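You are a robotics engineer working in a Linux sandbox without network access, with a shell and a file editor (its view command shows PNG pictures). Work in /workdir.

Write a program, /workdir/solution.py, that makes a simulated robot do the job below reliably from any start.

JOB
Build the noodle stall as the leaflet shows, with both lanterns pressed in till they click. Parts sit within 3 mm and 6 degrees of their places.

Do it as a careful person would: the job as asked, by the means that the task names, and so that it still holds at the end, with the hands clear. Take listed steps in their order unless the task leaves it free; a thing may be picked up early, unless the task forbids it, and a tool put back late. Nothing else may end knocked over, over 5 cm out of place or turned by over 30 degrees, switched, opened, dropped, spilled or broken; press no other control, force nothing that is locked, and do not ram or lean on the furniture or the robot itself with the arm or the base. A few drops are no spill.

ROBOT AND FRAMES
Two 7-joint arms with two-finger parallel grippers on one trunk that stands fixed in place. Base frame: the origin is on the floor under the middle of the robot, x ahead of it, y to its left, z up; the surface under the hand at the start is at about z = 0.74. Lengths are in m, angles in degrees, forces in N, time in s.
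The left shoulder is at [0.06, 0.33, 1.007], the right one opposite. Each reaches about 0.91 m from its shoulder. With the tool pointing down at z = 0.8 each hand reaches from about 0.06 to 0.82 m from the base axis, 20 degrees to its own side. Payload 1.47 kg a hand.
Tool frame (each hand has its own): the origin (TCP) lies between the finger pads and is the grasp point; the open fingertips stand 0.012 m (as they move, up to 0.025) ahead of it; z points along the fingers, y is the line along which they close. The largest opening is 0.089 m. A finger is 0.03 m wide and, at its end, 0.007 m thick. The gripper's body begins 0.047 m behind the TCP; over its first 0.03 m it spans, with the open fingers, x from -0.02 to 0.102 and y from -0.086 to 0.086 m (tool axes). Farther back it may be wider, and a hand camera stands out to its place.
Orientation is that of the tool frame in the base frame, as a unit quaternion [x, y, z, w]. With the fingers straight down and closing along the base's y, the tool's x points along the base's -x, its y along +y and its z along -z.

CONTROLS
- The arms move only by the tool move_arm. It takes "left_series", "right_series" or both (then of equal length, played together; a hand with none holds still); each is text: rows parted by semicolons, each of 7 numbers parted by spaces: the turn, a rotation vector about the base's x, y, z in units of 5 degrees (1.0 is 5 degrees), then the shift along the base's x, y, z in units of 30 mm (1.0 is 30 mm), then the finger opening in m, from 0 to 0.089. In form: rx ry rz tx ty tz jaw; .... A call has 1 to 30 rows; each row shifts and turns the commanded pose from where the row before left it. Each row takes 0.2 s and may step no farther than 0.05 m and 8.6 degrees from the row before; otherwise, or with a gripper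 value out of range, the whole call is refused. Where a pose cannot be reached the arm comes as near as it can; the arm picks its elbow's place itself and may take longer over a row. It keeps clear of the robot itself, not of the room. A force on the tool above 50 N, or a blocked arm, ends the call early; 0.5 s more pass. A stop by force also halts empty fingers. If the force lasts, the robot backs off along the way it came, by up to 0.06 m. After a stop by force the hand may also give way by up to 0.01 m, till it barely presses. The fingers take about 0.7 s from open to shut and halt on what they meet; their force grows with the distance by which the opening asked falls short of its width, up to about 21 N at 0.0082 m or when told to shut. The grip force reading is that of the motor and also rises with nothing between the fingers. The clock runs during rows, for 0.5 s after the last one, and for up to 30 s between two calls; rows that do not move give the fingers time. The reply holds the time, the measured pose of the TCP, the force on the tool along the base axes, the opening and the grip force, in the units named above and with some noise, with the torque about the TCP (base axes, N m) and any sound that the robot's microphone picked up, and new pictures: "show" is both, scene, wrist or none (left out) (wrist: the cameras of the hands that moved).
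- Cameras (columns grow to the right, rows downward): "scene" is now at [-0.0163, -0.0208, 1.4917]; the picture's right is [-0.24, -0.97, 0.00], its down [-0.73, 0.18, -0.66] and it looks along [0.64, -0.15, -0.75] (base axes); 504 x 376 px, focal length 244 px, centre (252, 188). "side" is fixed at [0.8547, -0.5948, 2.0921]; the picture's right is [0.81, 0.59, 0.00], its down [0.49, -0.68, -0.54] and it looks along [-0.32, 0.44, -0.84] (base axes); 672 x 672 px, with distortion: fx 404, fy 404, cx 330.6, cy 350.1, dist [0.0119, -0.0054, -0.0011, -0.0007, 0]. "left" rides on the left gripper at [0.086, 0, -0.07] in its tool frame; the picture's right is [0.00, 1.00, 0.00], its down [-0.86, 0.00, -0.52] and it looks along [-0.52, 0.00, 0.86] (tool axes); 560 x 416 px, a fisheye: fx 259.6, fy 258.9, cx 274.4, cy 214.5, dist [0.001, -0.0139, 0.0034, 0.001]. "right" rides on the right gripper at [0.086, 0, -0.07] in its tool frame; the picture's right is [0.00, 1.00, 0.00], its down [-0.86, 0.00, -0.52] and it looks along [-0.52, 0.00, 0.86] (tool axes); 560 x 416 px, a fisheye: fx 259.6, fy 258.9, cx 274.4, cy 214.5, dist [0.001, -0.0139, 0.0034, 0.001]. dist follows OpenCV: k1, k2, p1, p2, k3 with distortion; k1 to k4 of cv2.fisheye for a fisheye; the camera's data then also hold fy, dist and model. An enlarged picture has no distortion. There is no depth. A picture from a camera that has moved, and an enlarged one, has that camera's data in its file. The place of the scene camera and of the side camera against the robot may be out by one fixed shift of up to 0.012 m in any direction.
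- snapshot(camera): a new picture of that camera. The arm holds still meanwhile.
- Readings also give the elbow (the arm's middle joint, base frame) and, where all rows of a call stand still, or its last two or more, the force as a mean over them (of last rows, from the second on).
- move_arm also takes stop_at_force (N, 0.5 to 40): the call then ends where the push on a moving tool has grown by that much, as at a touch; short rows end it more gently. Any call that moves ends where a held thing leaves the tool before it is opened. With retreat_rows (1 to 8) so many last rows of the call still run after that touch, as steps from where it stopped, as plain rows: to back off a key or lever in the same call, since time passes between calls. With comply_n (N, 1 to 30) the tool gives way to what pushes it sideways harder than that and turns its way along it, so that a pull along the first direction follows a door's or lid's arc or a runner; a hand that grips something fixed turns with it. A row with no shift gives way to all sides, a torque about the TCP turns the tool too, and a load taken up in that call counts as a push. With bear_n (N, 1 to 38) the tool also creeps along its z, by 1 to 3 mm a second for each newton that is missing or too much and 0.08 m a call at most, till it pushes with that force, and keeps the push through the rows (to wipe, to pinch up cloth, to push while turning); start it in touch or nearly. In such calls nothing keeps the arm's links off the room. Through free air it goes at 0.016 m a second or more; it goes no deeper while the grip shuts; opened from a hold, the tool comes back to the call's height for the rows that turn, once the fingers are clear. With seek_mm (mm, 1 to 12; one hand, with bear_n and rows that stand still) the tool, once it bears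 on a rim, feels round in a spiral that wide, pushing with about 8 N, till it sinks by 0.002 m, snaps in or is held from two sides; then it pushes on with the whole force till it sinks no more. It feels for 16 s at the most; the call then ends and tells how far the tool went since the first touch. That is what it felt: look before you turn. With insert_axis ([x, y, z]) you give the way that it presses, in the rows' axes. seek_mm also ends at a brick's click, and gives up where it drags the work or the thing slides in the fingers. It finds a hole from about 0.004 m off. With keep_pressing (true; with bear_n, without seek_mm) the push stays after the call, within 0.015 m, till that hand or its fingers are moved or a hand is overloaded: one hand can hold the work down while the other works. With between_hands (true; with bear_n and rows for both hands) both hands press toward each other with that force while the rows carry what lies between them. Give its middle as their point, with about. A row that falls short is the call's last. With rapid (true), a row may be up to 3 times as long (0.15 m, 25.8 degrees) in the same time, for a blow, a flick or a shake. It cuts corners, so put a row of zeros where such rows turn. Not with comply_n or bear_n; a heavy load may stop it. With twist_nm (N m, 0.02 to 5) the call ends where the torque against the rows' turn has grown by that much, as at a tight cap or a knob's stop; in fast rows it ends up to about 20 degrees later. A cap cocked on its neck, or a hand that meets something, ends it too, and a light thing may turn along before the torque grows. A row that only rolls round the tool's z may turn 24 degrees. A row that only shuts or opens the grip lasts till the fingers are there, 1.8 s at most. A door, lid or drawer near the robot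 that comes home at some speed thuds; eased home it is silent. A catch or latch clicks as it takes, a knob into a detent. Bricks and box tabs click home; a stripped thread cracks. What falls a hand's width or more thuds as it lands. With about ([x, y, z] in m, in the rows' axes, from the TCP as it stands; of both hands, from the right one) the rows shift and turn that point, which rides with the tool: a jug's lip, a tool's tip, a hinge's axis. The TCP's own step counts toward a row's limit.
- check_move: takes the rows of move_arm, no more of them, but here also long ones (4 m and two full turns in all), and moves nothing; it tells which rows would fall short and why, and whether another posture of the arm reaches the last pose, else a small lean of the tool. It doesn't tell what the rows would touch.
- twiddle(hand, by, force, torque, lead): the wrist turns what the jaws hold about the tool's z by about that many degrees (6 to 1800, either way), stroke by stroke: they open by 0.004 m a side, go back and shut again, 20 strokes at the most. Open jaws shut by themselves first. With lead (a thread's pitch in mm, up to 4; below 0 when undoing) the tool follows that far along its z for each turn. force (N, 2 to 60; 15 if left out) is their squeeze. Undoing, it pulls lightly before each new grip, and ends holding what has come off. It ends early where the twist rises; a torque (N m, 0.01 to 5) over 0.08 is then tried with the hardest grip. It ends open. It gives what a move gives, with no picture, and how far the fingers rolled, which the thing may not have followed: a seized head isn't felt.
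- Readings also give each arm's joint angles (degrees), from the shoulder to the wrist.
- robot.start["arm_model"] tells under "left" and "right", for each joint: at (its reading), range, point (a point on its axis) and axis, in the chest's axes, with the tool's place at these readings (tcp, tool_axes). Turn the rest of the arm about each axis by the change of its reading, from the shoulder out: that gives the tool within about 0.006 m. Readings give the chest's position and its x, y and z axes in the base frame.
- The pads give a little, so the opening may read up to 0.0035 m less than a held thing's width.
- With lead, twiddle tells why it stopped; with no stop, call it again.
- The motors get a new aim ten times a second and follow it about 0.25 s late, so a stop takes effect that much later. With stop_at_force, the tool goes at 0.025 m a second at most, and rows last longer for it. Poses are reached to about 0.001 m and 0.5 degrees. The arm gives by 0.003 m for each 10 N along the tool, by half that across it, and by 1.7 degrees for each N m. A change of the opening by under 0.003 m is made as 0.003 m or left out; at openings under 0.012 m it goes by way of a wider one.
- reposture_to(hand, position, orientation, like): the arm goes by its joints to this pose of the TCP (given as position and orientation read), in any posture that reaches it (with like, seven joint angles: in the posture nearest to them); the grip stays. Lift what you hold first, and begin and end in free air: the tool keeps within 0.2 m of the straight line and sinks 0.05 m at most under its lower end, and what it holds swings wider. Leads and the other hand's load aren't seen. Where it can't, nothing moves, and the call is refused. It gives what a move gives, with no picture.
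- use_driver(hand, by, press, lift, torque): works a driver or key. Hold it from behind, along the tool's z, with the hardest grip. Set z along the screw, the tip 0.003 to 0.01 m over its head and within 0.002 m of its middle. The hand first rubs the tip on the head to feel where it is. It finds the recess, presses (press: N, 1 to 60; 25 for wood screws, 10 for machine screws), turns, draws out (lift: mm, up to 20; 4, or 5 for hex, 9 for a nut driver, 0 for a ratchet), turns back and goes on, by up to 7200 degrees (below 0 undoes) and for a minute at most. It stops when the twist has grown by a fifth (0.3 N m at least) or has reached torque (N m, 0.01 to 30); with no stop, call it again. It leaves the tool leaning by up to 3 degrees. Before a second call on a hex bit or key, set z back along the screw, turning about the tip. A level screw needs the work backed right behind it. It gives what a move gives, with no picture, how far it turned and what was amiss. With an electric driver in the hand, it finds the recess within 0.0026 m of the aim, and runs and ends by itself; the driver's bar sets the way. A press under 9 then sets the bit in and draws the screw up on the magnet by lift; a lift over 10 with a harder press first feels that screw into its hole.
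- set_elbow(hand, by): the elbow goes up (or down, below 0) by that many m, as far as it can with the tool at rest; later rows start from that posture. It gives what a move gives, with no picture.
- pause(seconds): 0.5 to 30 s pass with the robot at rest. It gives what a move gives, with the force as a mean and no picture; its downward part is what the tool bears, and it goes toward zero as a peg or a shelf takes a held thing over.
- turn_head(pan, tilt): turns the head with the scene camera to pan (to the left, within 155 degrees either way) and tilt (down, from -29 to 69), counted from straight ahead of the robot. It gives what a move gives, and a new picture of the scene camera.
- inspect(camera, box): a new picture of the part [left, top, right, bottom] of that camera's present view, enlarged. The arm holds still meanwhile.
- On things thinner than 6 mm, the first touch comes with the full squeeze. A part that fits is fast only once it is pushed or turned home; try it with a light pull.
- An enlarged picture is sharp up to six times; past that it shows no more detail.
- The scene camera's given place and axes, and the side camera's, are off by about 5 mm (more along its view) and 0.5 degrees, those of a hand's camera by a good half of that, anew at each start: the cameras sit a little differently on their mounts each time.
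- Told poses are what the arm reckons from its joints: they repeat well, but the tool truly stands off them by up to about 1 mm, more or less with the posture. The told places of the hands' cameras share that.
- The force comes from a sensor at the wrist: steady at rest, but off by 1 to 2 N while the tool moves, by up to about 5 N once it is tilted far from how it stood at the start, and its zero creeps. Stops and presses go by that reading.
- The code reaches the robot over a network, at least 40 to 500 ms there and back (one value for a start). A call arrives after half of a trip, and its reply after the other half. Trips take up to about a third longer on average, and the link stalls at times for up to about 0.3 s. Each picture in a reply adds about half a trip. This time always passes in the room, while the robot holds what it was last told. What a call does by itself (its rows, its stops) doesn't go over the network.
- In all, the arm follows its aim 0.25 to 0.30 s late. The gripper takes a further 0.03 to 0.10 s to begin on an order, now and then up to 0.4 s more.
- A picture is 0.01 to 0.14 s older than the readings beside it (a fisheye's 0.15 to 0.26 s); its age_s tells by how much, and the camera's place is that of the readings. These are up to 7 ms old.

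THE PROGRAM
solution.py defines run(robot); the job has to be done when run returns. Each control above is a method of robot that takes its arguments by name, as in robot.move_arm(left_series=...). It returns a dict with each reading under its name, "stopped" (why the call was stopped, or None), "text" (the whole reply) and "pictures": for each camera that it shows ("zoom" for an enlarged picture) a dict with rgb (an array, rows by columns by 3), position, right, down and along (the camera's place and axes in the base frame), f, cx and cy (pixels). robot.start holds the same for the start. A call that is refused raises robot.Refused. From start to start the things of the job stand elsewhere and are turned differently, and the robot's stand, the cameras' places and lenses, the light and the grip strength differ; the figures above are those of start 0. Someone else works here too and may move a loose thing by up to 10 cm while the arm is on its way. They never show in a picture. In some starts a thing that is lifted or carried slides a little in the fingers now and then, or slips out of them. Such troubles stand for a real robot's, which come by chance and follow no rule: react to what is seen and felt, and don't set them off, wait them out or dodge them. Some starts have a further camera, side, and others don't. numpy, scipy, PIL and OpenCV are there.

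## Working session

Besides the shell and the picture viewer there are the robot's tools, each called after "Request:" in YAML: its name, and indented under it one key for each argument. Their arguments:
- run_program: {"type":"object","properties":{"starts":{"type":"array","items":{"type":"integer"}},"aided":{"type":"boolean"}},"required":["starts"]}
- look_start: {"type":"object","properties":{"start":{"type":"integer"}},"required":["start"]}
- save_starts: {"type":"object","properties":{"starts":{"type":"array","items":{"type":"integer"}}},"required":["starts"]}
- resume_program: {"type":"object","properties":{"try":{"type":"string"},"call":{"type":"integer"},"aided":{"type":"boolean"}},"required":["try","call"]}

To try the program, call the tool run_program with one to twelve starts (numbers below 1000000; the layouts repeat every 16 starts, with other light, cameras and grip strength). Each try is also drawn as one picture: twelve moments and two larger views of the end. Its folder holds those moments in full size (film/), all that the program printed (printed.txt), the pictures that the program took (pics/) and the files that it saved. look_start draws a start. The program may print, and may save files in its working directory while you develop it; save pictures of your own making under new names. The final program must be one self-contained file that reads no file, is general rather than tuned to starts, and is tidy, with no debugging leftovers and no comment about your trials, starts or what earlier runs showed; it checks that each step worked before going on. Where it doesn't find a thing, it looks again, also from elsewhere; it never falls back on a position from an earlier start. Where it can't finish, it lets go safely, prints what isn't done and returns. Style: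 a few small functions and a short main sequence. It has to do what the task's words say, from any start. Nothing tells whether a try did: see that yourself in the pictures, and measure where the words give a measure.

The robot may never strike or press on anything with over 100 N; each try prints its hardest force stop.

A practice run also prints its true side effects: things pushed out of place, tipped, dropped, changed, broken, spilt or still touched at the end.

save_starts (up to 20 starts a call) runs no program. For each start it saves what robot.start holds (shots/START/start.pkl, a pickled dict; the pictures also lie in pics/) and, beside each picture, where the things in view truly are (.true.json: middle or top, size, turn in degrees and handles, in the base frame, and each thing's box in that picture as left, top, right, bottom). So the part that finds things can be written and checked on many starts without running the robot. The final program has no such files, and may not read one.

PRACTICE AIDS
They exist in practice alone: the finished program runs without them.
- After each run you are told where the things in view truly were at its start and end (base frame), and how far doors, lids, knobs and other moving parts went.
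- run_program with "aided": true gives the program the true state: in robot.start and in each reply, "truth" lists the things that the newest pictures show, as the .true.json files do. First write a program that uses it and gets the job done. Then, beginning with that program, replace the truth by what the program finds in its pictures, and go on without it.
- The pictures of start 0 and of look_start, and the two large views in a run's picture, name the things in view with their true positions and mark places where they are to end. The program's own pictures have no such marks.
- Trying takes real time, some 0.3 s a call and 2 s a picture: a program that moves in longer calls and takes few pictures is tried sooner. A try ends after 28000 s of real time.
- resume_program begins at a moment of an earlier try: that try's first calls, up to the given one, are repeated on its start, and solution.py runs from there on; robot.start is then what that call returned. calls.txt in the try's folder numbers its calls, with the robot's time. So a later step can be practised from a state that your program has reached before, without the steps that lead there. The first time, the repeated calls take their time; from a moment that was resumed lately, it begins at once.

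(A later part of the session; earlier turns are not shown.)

```bash
cd /workdir; ls -la; ls dev runs; cat dev/explib.py
```

```text
total 7180
drwxr-xr-x  7 agent agent    4096 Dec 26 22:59 .
drwxr-xr-x 22 root  root     4096 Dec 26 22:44 ..
-rw-r--r--  1 agent agent 4363873 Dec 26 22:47 all_scene.png
drwxr-xr-x  2 agent agent    4096 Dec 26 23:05 dev
drwxr-xr-x  2 agent agent    4096 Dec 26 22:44 pics
drwxr-xr-x  9 agent agent    4096 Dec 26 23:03 runs
drwxr-xr-x 18 agent agent    4096 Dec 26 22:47 shots
-rw-r--r--  1 agent agent    5325 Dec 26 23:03 solution.py
drwxr-xr-x  3 agent agent    4096 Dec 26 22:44 start0
-rw-r--r--  1 agent agent   23352 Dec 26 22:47 truth_all.txt
-rw-r--r--  1 agent agent 1697199 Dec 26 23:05 v.png
-rw-r--r--  1 agent agent 1218669 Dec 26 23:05 v1.png
dev:
base5.pkl
e1.py
e2.py
e3.py
e4.py
e5.py
e6.py
explib.py
m1.py
m2.py
m3.py
m4.py
m5.py
meas.py
mont.py

runs:
002_start15
003_start15
004_start5
005_start5
006_start15
007_start5
008_start5
import numpy as np, time
from scipy.spatial.transform import Rotation as Rot
DOWN=np.array([[-1.,0,0],[0,1,0],[0,0,-1]])
def rz(a): return Rot.from_euler('z',a,degrees=True).as_matrix()
def ry(a): return Rot.from_euler('y',a,degrees=True).as_matrix()
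def rx(a): return Rot.from_euler('x',a,degrees=True).as_matrix()
class Hand:
    def __init__(s,robot,name):
        s.robot,s.name=robot,name; s.read(robot.start); s.jaw=0.089; s.sync()
        s.cp=np.array([0.086,0,-0.07]); s.cR=np.array([[0,-0.8564,-0.5162],[1,0,0],[0,-0.5162,0.8564]])
        s.cam={k:v for k,v in robot.start['pictures'][name].items() if k!='rgb'}
    def sync(s): s.cmp,s.cmR=s.p.copy(),s.R.copy()
    def read(s,r):
        s.r=r; s.p=np.array(r[s.name+'_position']); s.R=Rot.from_quat(r[s.name+'_orientation']).as_matrix()
    def rows(s,p,R,jaw=None,step=0.045,astep=8):
        d=np.array(p)-s.cmp; w=Rot.from_matrix(R@s.cmR.T).as_rotvec(degrees=True)
        n=int(max(1,np.ceil(np.linalg.norm(d)/step),np.ceil(np.linalg.norm(w)/astep)))
        s.cmp,s.cmR=np.array(p,float),R
        return [list(w/n/5)+list(d/n/0.03)+[s.jaw if jaw is None else jaw]]*n
    def run(s,rows,**kw):
        for i in range(0,len(rows),30):
            t=';'.join(' '.join('%.5f'%v for v in r) for r in rows[i:i+30])
            r=s.robot.move_arm(**{s.name+'_series':t},**kw); s.read(r); s.jaw=rows[i:i+30][-1][6]
            if r['stopped']: print('stopped',r['stopped']); s.sync(); break
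        return r
    def go(s,p,R=None,jaw=None,step=0.045,**kw):
        R=s.cmR if R is None else R
        r=s.run(s.rows(p,R,jaw,step),**kw)
        e=s.p-np.array(p); a=np.linalg.norm(Rot.from_matrix(R@s.R.T).as_rotvec(degrees=True))
        if np.linalg.norm(e)>0.002 or a>1: print('  miss',np.round(e*1000,1),round(a,2),[l for l in r['text'].split('\n') if 'reach' in l]); s.sync()
        return r
    def grip(s,w): return s.run([[0]*6+[w]])
    def st(s): return [s.r[s.name+k] for k in('_position','_contact_force','_wrist_torque','_gripper_width','_gripper_force')]+[s.r['clock']]
    def px(s,X):
        c=s.cR.T@(s.R.T@(np.array(X)-s.p)-s.cp); th=np.arctan2(np.hypot(c[0],c[1]),c[2]); k=s.cam['dist']
        td=th*(1+k[0]*th**2+k[1]*th**4+k[2]*th**6+k[3]*th**8); u=c[:2]/max(np.hypot(c[0],c[1]),1e-9)*td
        return np.array([s.cam['cx']+s.cam['f']*u[0],s.cam['cy']+s.cam['fy']*u[1]]),np.linalg.norm(c)
    def zoom(s,X,half):
        c,d=s.px(X); w=max(35,s.cam['f']*np.arctan(half/d)); h=w
        b=[int(np.clip(v,0,m)) for v,m in zip([c[0]-w,c[1]-h,c[0]+w,c[1]+h],[560,416,560,416])]
        return s.robot.inspect(camera=s.name,box=b)
    def campose(s,X,dist,az,el,off=None):
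        off=58.92-el if off is None else off
        along=rz(az)@np.array([np.cos(np.radians(el)),0,-np.sin(np.radians(el))])
        C=np.array(X)-along*dist
        e2=el+off
        al=rz(az)@np.array([np.cos(np.radians(e2)),0,-np.sin(np.radians(e2))]); right=rz(az)@np.array([0,1.,0])
        Rc=np.c_[right,np.cross(al,right),al]; R=Rot.from_matrix(Rc@s.cR.T).as_matrix()
        return C-R@s.cp,R
    def post(s,p,R,like):
        r=s.robot.reposture_to(hand=s.name,position=list(p),orientation=list(Rot.from_matrix(R).as_quat()),like=like); s.read(r); s.sync()
        print('post',r[s.name+'_joint angles'],r['clock'],s.p)
```

```bash
cd /workdir; cat dev/meas.py; cat dev/mont.py
```

```text
import numpy as np, cv2, json, glob
from PIL import Image
from scipy.spatial.transform import Rotation as Rot
from scipy.optimize import least_squares
def pose(p=(0,0,0),R=None):
    T=np.eye(4); T[:3,3]=p
    if R is not None: T[:3,:3]=R
    return T
def rot(ax,a): return Rot.from_euler(ax,a,degrees=True).as_matrix()
def delta(v): return pose(v[:3],Rot.from_rotvec(v[3:6]).as_matrix())
def app(T,P): return P@T[:3,:3].T+T[:3,3]
def unit(v): return v/np.maximum(np.linalg.norm(v,axis=-1,keepdims=True),1e-12)
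class View:
    def __init__(s,f):
        j=json.load(open(f.replace('.png','.json'))); s.rgb=np.array(Image.open(f).convert('RGB')); s.name=f
        s.T0=pose(j['position'],Rot.from_matrix(np.c_[j['right'],j['down'],j['along']]).as_matrix()); s.T=s.T0.copy(); s.f,s.c=j['f'],np.array([j['cx'],j['cy']])
        s.im=cv2.GaussianBlur(np.sqrt(s.rgb.astype(np.float32)+4)*16,(0,0),0.8)
    def proj(s,X,T=None,fs=1):
        T=s.T if T is None else T
        c=(X-T[:3,3])@T[:3,:3]; return c[...,:2]/c[...,2:]*s.f*fs+s.c
    def ray(s,uv):
        return unit(np.r_[(np.array(uv)-s.c)/s.f,1]@s.T[:3,:3].T)
def loft(rings):
    """convex solid through rings (K,N,3), counter-clockwise about the direction first->last"""
    V=np.array(rings,float); W=np.roll(V,-1,1)
    n=unit(np.cross(W[:-1]-V[:-1]+W[1:]-V[1:],V[1:]-V[:-1]+W[1:]-W[:-1]))
    cap=unit(np.cross(V[0]-V[0].mean(0),W[0]-V[0].mean(0)).sum(0)); N=V.shape[1]
    m=np.concatenate([np.tile(-cap,(1,N,1)),n,np.tile(cap,(1,N,1))])
    E=np.concatenate([np.stack([V,W,m[:-1],m[1:]],2).reshape(-1,4,3),np.stack([V[:-1],V[1:],n,np.roll(n,1,1)],2).reshape(-1,4,3)])
    nn=np.r_[n.reshape(-1,3),[-cap,cap]]; pp=np.r_[V[:-1].reshape(-1,3),[V[0,0],V[-1,0]]]
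    return E,np.c_[nn,(nn*pp).sum(1)]
def circ(r,z,x=0,y=0,N=24):
    a=np.arange(N)*2*np.pi/N; r=r*(1+0.33*(np.pi/N)**2); return np.c_[x+r*np.cos(a),y+r*np.sin(a),np.full(N,z)]
def rect(dx,dy,z,x=0,y=0): return np.array([[x-dx/2,y-dy/2,z],[x+dx/2,y-dy/2,z],[x+dx/2,y+dy/2,z],[x-dx/2,y+dy/2,z]])
def box(dx,dy,z0,z1,x=0,y=0): return loft([rect(dx,dy,z0,x,y),rect(dx,dy,z1,x,y)])
def lathe(*rz,x=0,y=0): return loft([circ(r,z,x,y) for r,z in rz])
def rim(V,up=(0,0,1)):
    u=np.tile(up,(len(V),1)); return np.stack([V,np.roll(V,-1,0),u,-u],1),None
def slabx(yz,x0,x1): return loft([[[x,y,z] for y,z in yz] for x in (x0,x1)])
def slaby(xz,y0,y1): return loft([[[x,y,z] for x,z in xz[::-1]] for y in (y0,y1)])
def hidden(P,C,planes,eps=0.3):
    out=np.zeros(len(P),bool)
    for pl in planes:
        a=P@pl[:,:3].T-pl[:,3]+eps; b=(C-P)@pl[:,:3].T
        with np.errstate(all='ignore'): t=-a/b
        lo=np.where(b<0,t,0).max(1).clip(0); hi=np.where(b>0,t,1).min(1).clip(None,1); out|=lo<hi
    return out
def samples(parts,Cm,pxmm,step=7,occ=()):
    E=np.concatenate([p[0] for p in parts]); v=Cm-(E[:,0]+E[:,1])/2
    a=(E[:,2]*v).sum(1)>0; b=(E[:,3]*v).sum(1)>0; sharp=(E[:,2]*E[:,3]).sum(1)<0.85
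    ids=np.nonzero((a!=b)|(a&b&sharp))[0]; n=np.maximum(1,(np.linalg.norm(E[ids,1]-E[ids,0],axis=1)*pxmm/step)).astype(int)
    i=np.repeat(ids,n); t=np.concatenate([(np.arange(k)+.5)/k for k in n])[:,None]
    P=E[i,0]*(1-t)+E[i,1]*t; ok=~hidden(P,Cm,[p[1] for p in parts if p[1] is not None]+list(occ))
    return i[ok],t[ok]
def search(v,uv,nr,R):
    k=np.arange(-R-1,R+2); tg=nr[:,::-1]*[1,-1]; pr=0
    for o in(-1.5,0,1.5):
        q=(uv[:,None]+k[None,:,None]*nr[:,None]+o*tg[:,None]).astype(np.float32)
        pr=pr+cv2.remap(v.im,q[...,0]-OFF,q[...,1]-OFF,cv2.INTER_LINEAR,borderMode=cv2.BORDER_REPLICATE)/3
    g=np.linalg.norm(pr[:,2:]-pr[:,:-2],axis=2)/2; kk=k[1:-1]
    pk=np.zeros_like(g); pk[:,1:-1]=np.where((g[:,1:-1]>=g[:,2:])&(g[:,1:-1]>g[:,:-2]),g[:,1:-1],0)
    j=(np.sqrt(pk)*np.exp(-0.5*(kk/(R*0.8))**2)).argmax(1).clip(1,len(kk)-2); r=np.arange(len(g))
    a,b,c=g[r,j-1],g[r,j],g[r,j+1]; d=kk[j]+np.clip(0.5*(a-c)/np.minimum(a-2*b+c,-1e-6),-1,1)
    h,w=v.rgb.shape[:2]; ok=(pk[r,j]>2.5)&(uv>3).all(1)&(uv[:,0]<w-4)&(uv[:,1]<h-4)
    return uv+d[:,None]*nr,ok
OFF=0.5
def mfit(views,model,p0,free,cal=None,Rs=(12,8,5,3,3),verbose=True,occ=None):
    """model(p)->(parts in mm, T mm->world m scale). p dict. cal: fit the camera offset too"""
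    p=dict(p0); x=np.array([p[k] for k in free],float)
    def cams(p): return [v.T0@delta(np.r_[[p['c%d'%i] for i in range(3)],np.radians([p['c%d'%i] for i in range(3,6)])]*[.001,.001,.001,1,1,1])@delta(np.array([p.get('v%d_%d'%(n,i),0) for i in range(6)])*[.001,.001,.001,.01745,.01745,.01745]) for n,v in enumerate(views)]
    for R in Rs:
        parts,T=model(p); E=np.concatenate([q[0] for q in parts]); obs=[]
        for v,Tc in zip(views,cams(p)):
            v.T=Tc; Cm=app(np.linalg.inv(T),Tc[:3,3])*1000; i,t=samples(parts,Cm,v.f/np.linalg.norm(Cm),occ=occ(p) if occ else ())
            P=E[i,0]*(1-t)+E[i,1]*t; uv=v.proj(app(T,P/1000),fs=p.get('fs',1)); tg=unit(v.proj(app(T,(P+unit(E[i,1]-E[i,0]))/1000),fs=p.get('fs',1))-uv); nr=tg[:,::-1]*[1,-1]
            q,ok=search(v,uv,nr,R); obs.append((i[ok],t[ok],q[ok],nr[ok])); v.uv=uv; v.q=q[ok]
        def res(x,split=False):
            p.update(zip(free,x)); parts,T=model(p); E=np.concatenate([q[0] for q in parts])
            r=[((v.proj(app(T,(E[i,0]*(1-t)+E[i,1]*t)/1000),Tc,p.get('fs',1))-q)*nr).sum(1) for v,Tc,(i,t,q,nr) in zip(views,cams(p),obs)]
            return r if split else np.concatenate(r+[(x-np.array([p0[k] for k in free]))*0.1])
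        s=least_squares(res,x,loss='cauchy',f_scale=max(0.6,R/5),max_nfev=8,diff_step=None); x=s.x
    rr=res(x,True)
    for v,Tc in zip(views,cams(p)): v.T=Tc
    if verbose: print(' '.join('%s=%.2f'%(k,p[k]) if k!='fs' else 'fs=%.4f'%p[k] for k in free if k[0]!='v'),'\n   med px',[round(float(np.median(abs(r))),2) for r in rr if len(r)])
    return p
def draw(views,cols=3,sc=1,out='/workdir/v.png',flip=False):
    ims=[]
    for v in views:
        im=cv2.resize(v.rgb,None,fx=sc,fy=sc,interpolation=cv2.INTER_CUBIC)
        for u in v.uv:
            if np.abs(u).max()<5000: cv2.circle(im,tuple(int(a) for a in u*sc),1,(0,255,255),-1)
        ims.append(im[::-1,::-1] if flip else im)
    while len(ims)%cols: ims.append(ims[0]*0)
    Image.fromarray(np.concatenate([np.concatenate(ims[i:i+cols],1) for i in range(0,len(ims),cols)])).save(out)
def ortho(v,o,ex,ey,w,h,s):
    """picture of plane o+a*ex+b*ey, a in +-w/2, b in +-h/2 (mm), s px/mm, with 10 mm ticks"""
    a,b=np.meshgrid((np.arange(int(w*s))+.5)/s-w/2,h/2-(np.arange(int(h*s))+.5)/s)
    uv=v.proj(np.array(o)+(a[...,None]*np.array(ex)+b[...,None]*np.array(ey))/1000).astype(np.float32)
    im=cv2.remap(v.rgb,uv[...,0]-OFF,uv[...,1]-OFF,cv2.INTER_CUBIC)
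    im=(255*(im/255.)**0.7).astype(np.uint8)
    for i in range(-int(w/20),int(w/20)+1):
        for j in range(-int(h/20),int(h/20)+1):
            cv2.drawMarker(im,(int((i*10+w/2)*s),int((h/2-j*10)*s)),(0,255,255) if i and j else (255,0,255),cv2.MARKER_CROSS,5)
    return im
import sys,glob
from PIL import Image,ImageDraw
# usage: mont.py cols scale files...
cols=int(sys.argv[1]); sc=float(sys.argv[2]); fs=sys.argv[3:]
ims=[Image.open(f).convert('RGB') for f in fs]
w=int(max(i.size[0] for i in ims)*sc); h=int(max(i.size[1] for i in ims)*sc)
W=Image.new('RGB',(w*cols,h*((len(ims)+cols-1)//cols)))
for k,(f,i) in enumerate(zip(fs,ims)):
    if sc!=1: i=i.resize((int(i.size[0]*sc),int(i.size[1]*sc)),Image.LANCZOS)
    ImageDraw.Draw(i).text((3,3),f.split('/')[-1][:-4],fill=(255,0,255))
    W.paste(i,(k%cols*w,k//cols*h))
W.save('/workdir/v.png')
```

View /workdir/start0/pics/000_side.png

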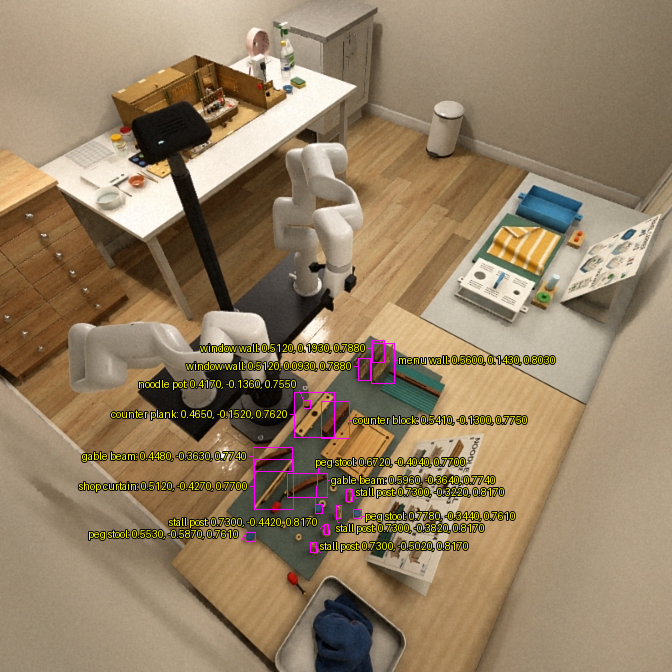

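```bash
cd /workdir; ls shots/0 shots/0/pics; for i in 0 1 2 3 4 5 6 7 8 9 10 11 12 13 14 15; do ls shots/$i/pics | grep png | tr '\n' ' '; echo; done; python3 dev/mont.py 4 0.9 $(for i in 0 1 2 3 4 5 6 7 8 9 10 11 12 13 14 15; do ls shots/$i/pics/*scene.png; done)
```

```text
shots/0:
pics
start.pkl

shots/0/pics:
000_left.json
000_left.png
000_left.true.json
000_right.json
000_right.png
000_right.true.json
000_scene.json
000_scene.png
000_scene.true.json
000_side.json
000_side.png
000_side.true.json
000_left.png 000_right.png 000_scene.png 000_side.png 
000_left.png 000_right.png 000_scene.png 000_side.png 
000_left.png 000_right.png 000_scene.png 000_side.png 
000_left.png 000_right.png 000_scene.png 000_side.png 
000_left.png 000_right.png 000_scene.png 000_side.png 
000_left.png 000_right.png 000_scene.png 000_side.png 
000_left.png 000_right.png 000_scene.png 000_side.png 
000_left.png 000_right.png 000_scene.png 000_side.png 
000_left.png 000_right.png 000_scene.png 000_side.png 
000_left.png 000_right.png 000_scene.png 000_side.png 
000_left.png 000_right.png 000_scene.png 000_side.png 
000_left.png 000_right.png 000_scene.png 000_side.png 
000_left.png 000_right.png 000_scene.png 000_side.png 
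000_left.png 000_right.png 000_scene.png 000_side.png 
000_left.png 000_right.png 000_scene.png 000_side.png 
000_left.png 000_right.png 000_scene.png 000_side.png 
```

View /workdir/v.png

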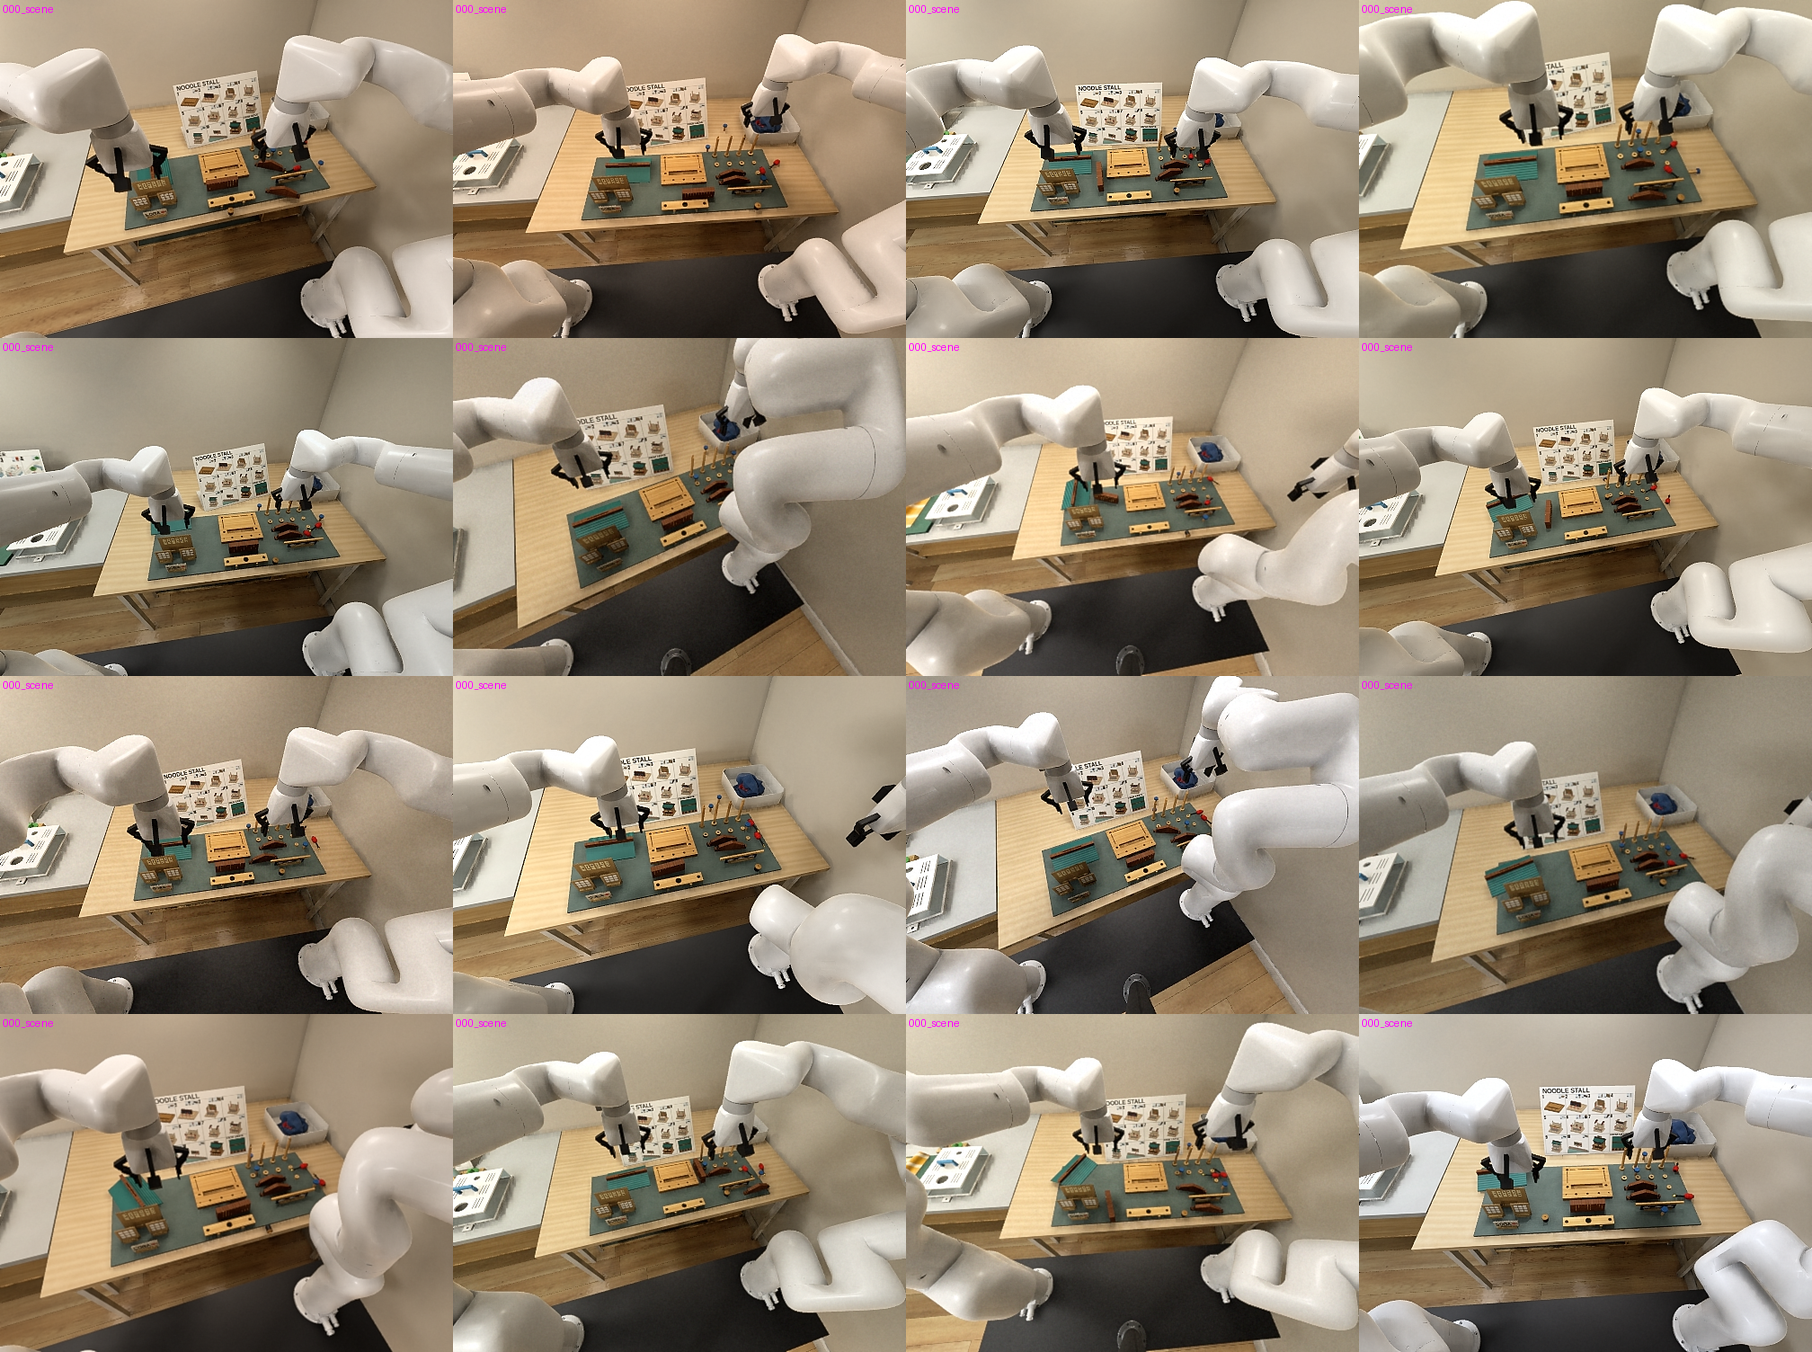

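```bash
cd /workdir; for r in runs/*; do echo $r $(ls $r/pics/*.png | wc -l); done; python3 dev/mont.py 6 0.5 $(ls runs/002_start15/pics/*zoom*.png runs/003_start15/pics/*zoom*.png| head -36)
```

```text
runs/002_start15 12
runs/003_start15 21
runs/004_start5 52
runs/005_start5 4
runs/006_start15 4
runs/007_start5 40
runs/008_start5 26
```

View /workdir/v.png

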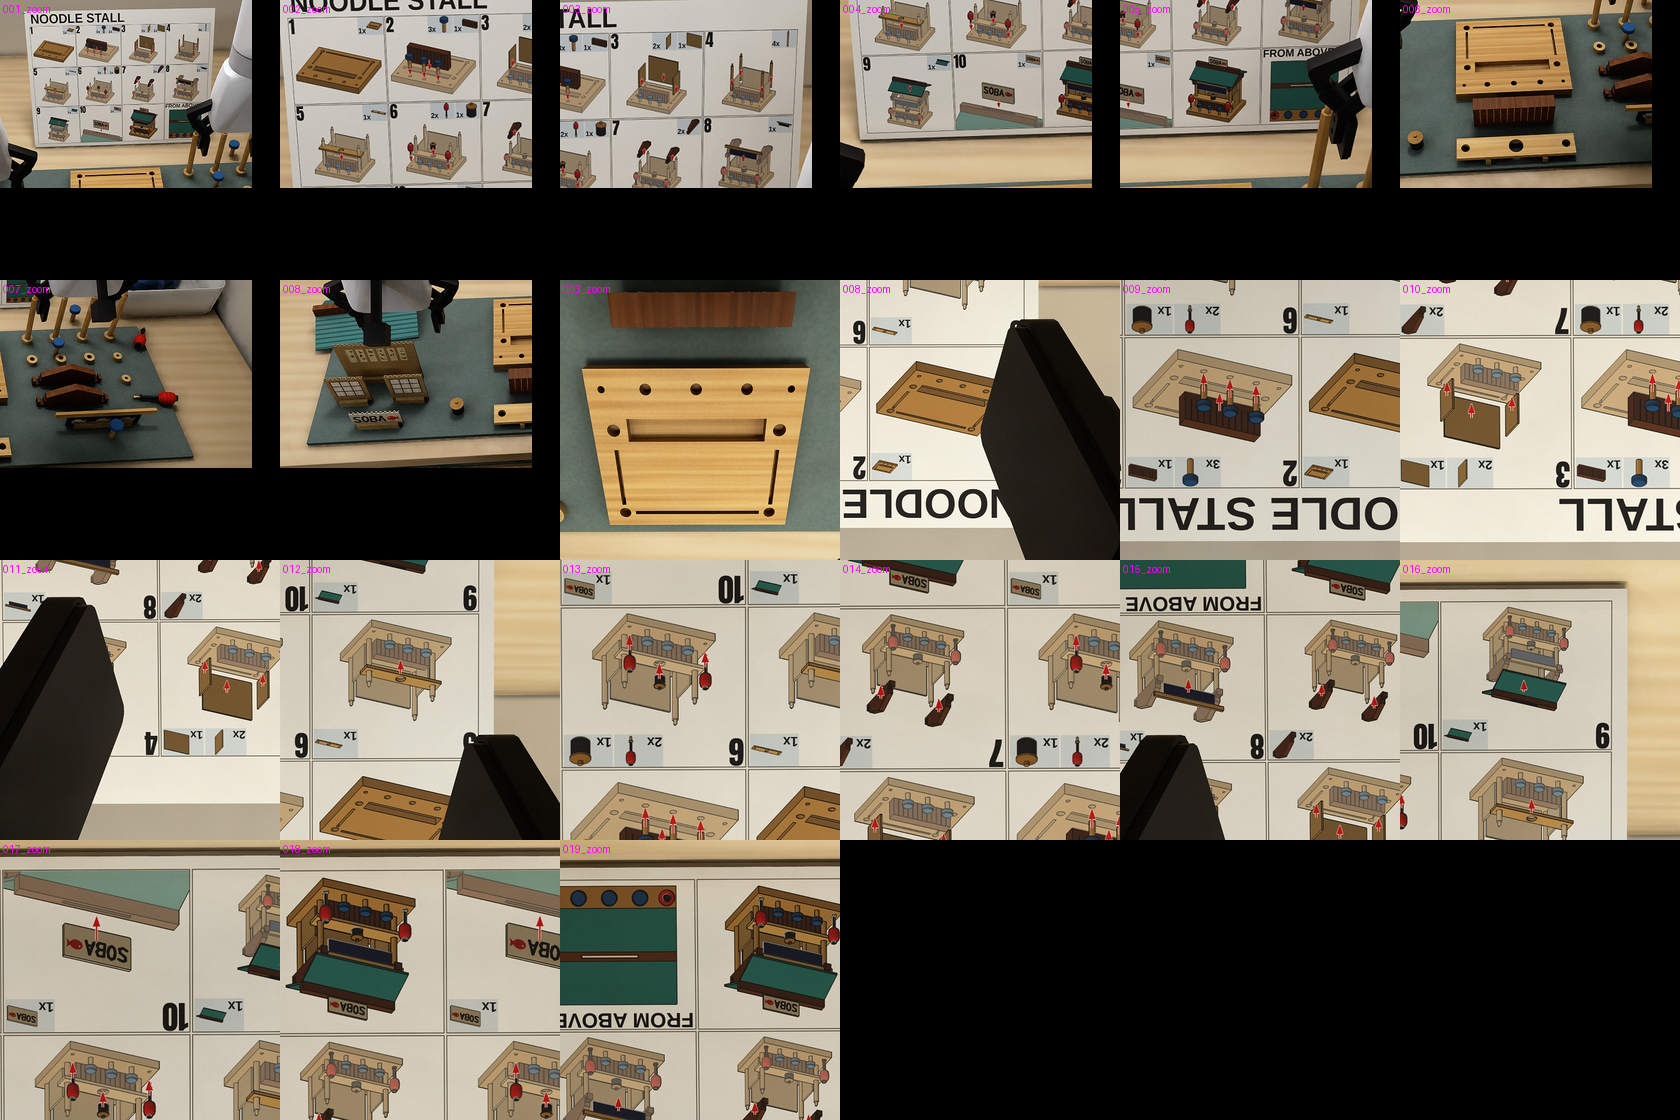

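```bash
cd /workdir; python3 dev/mont.py 7 0.45 $(ls runs/004_start5/pics/*zoom*.png | head -42)
```

```text
(no output)
```

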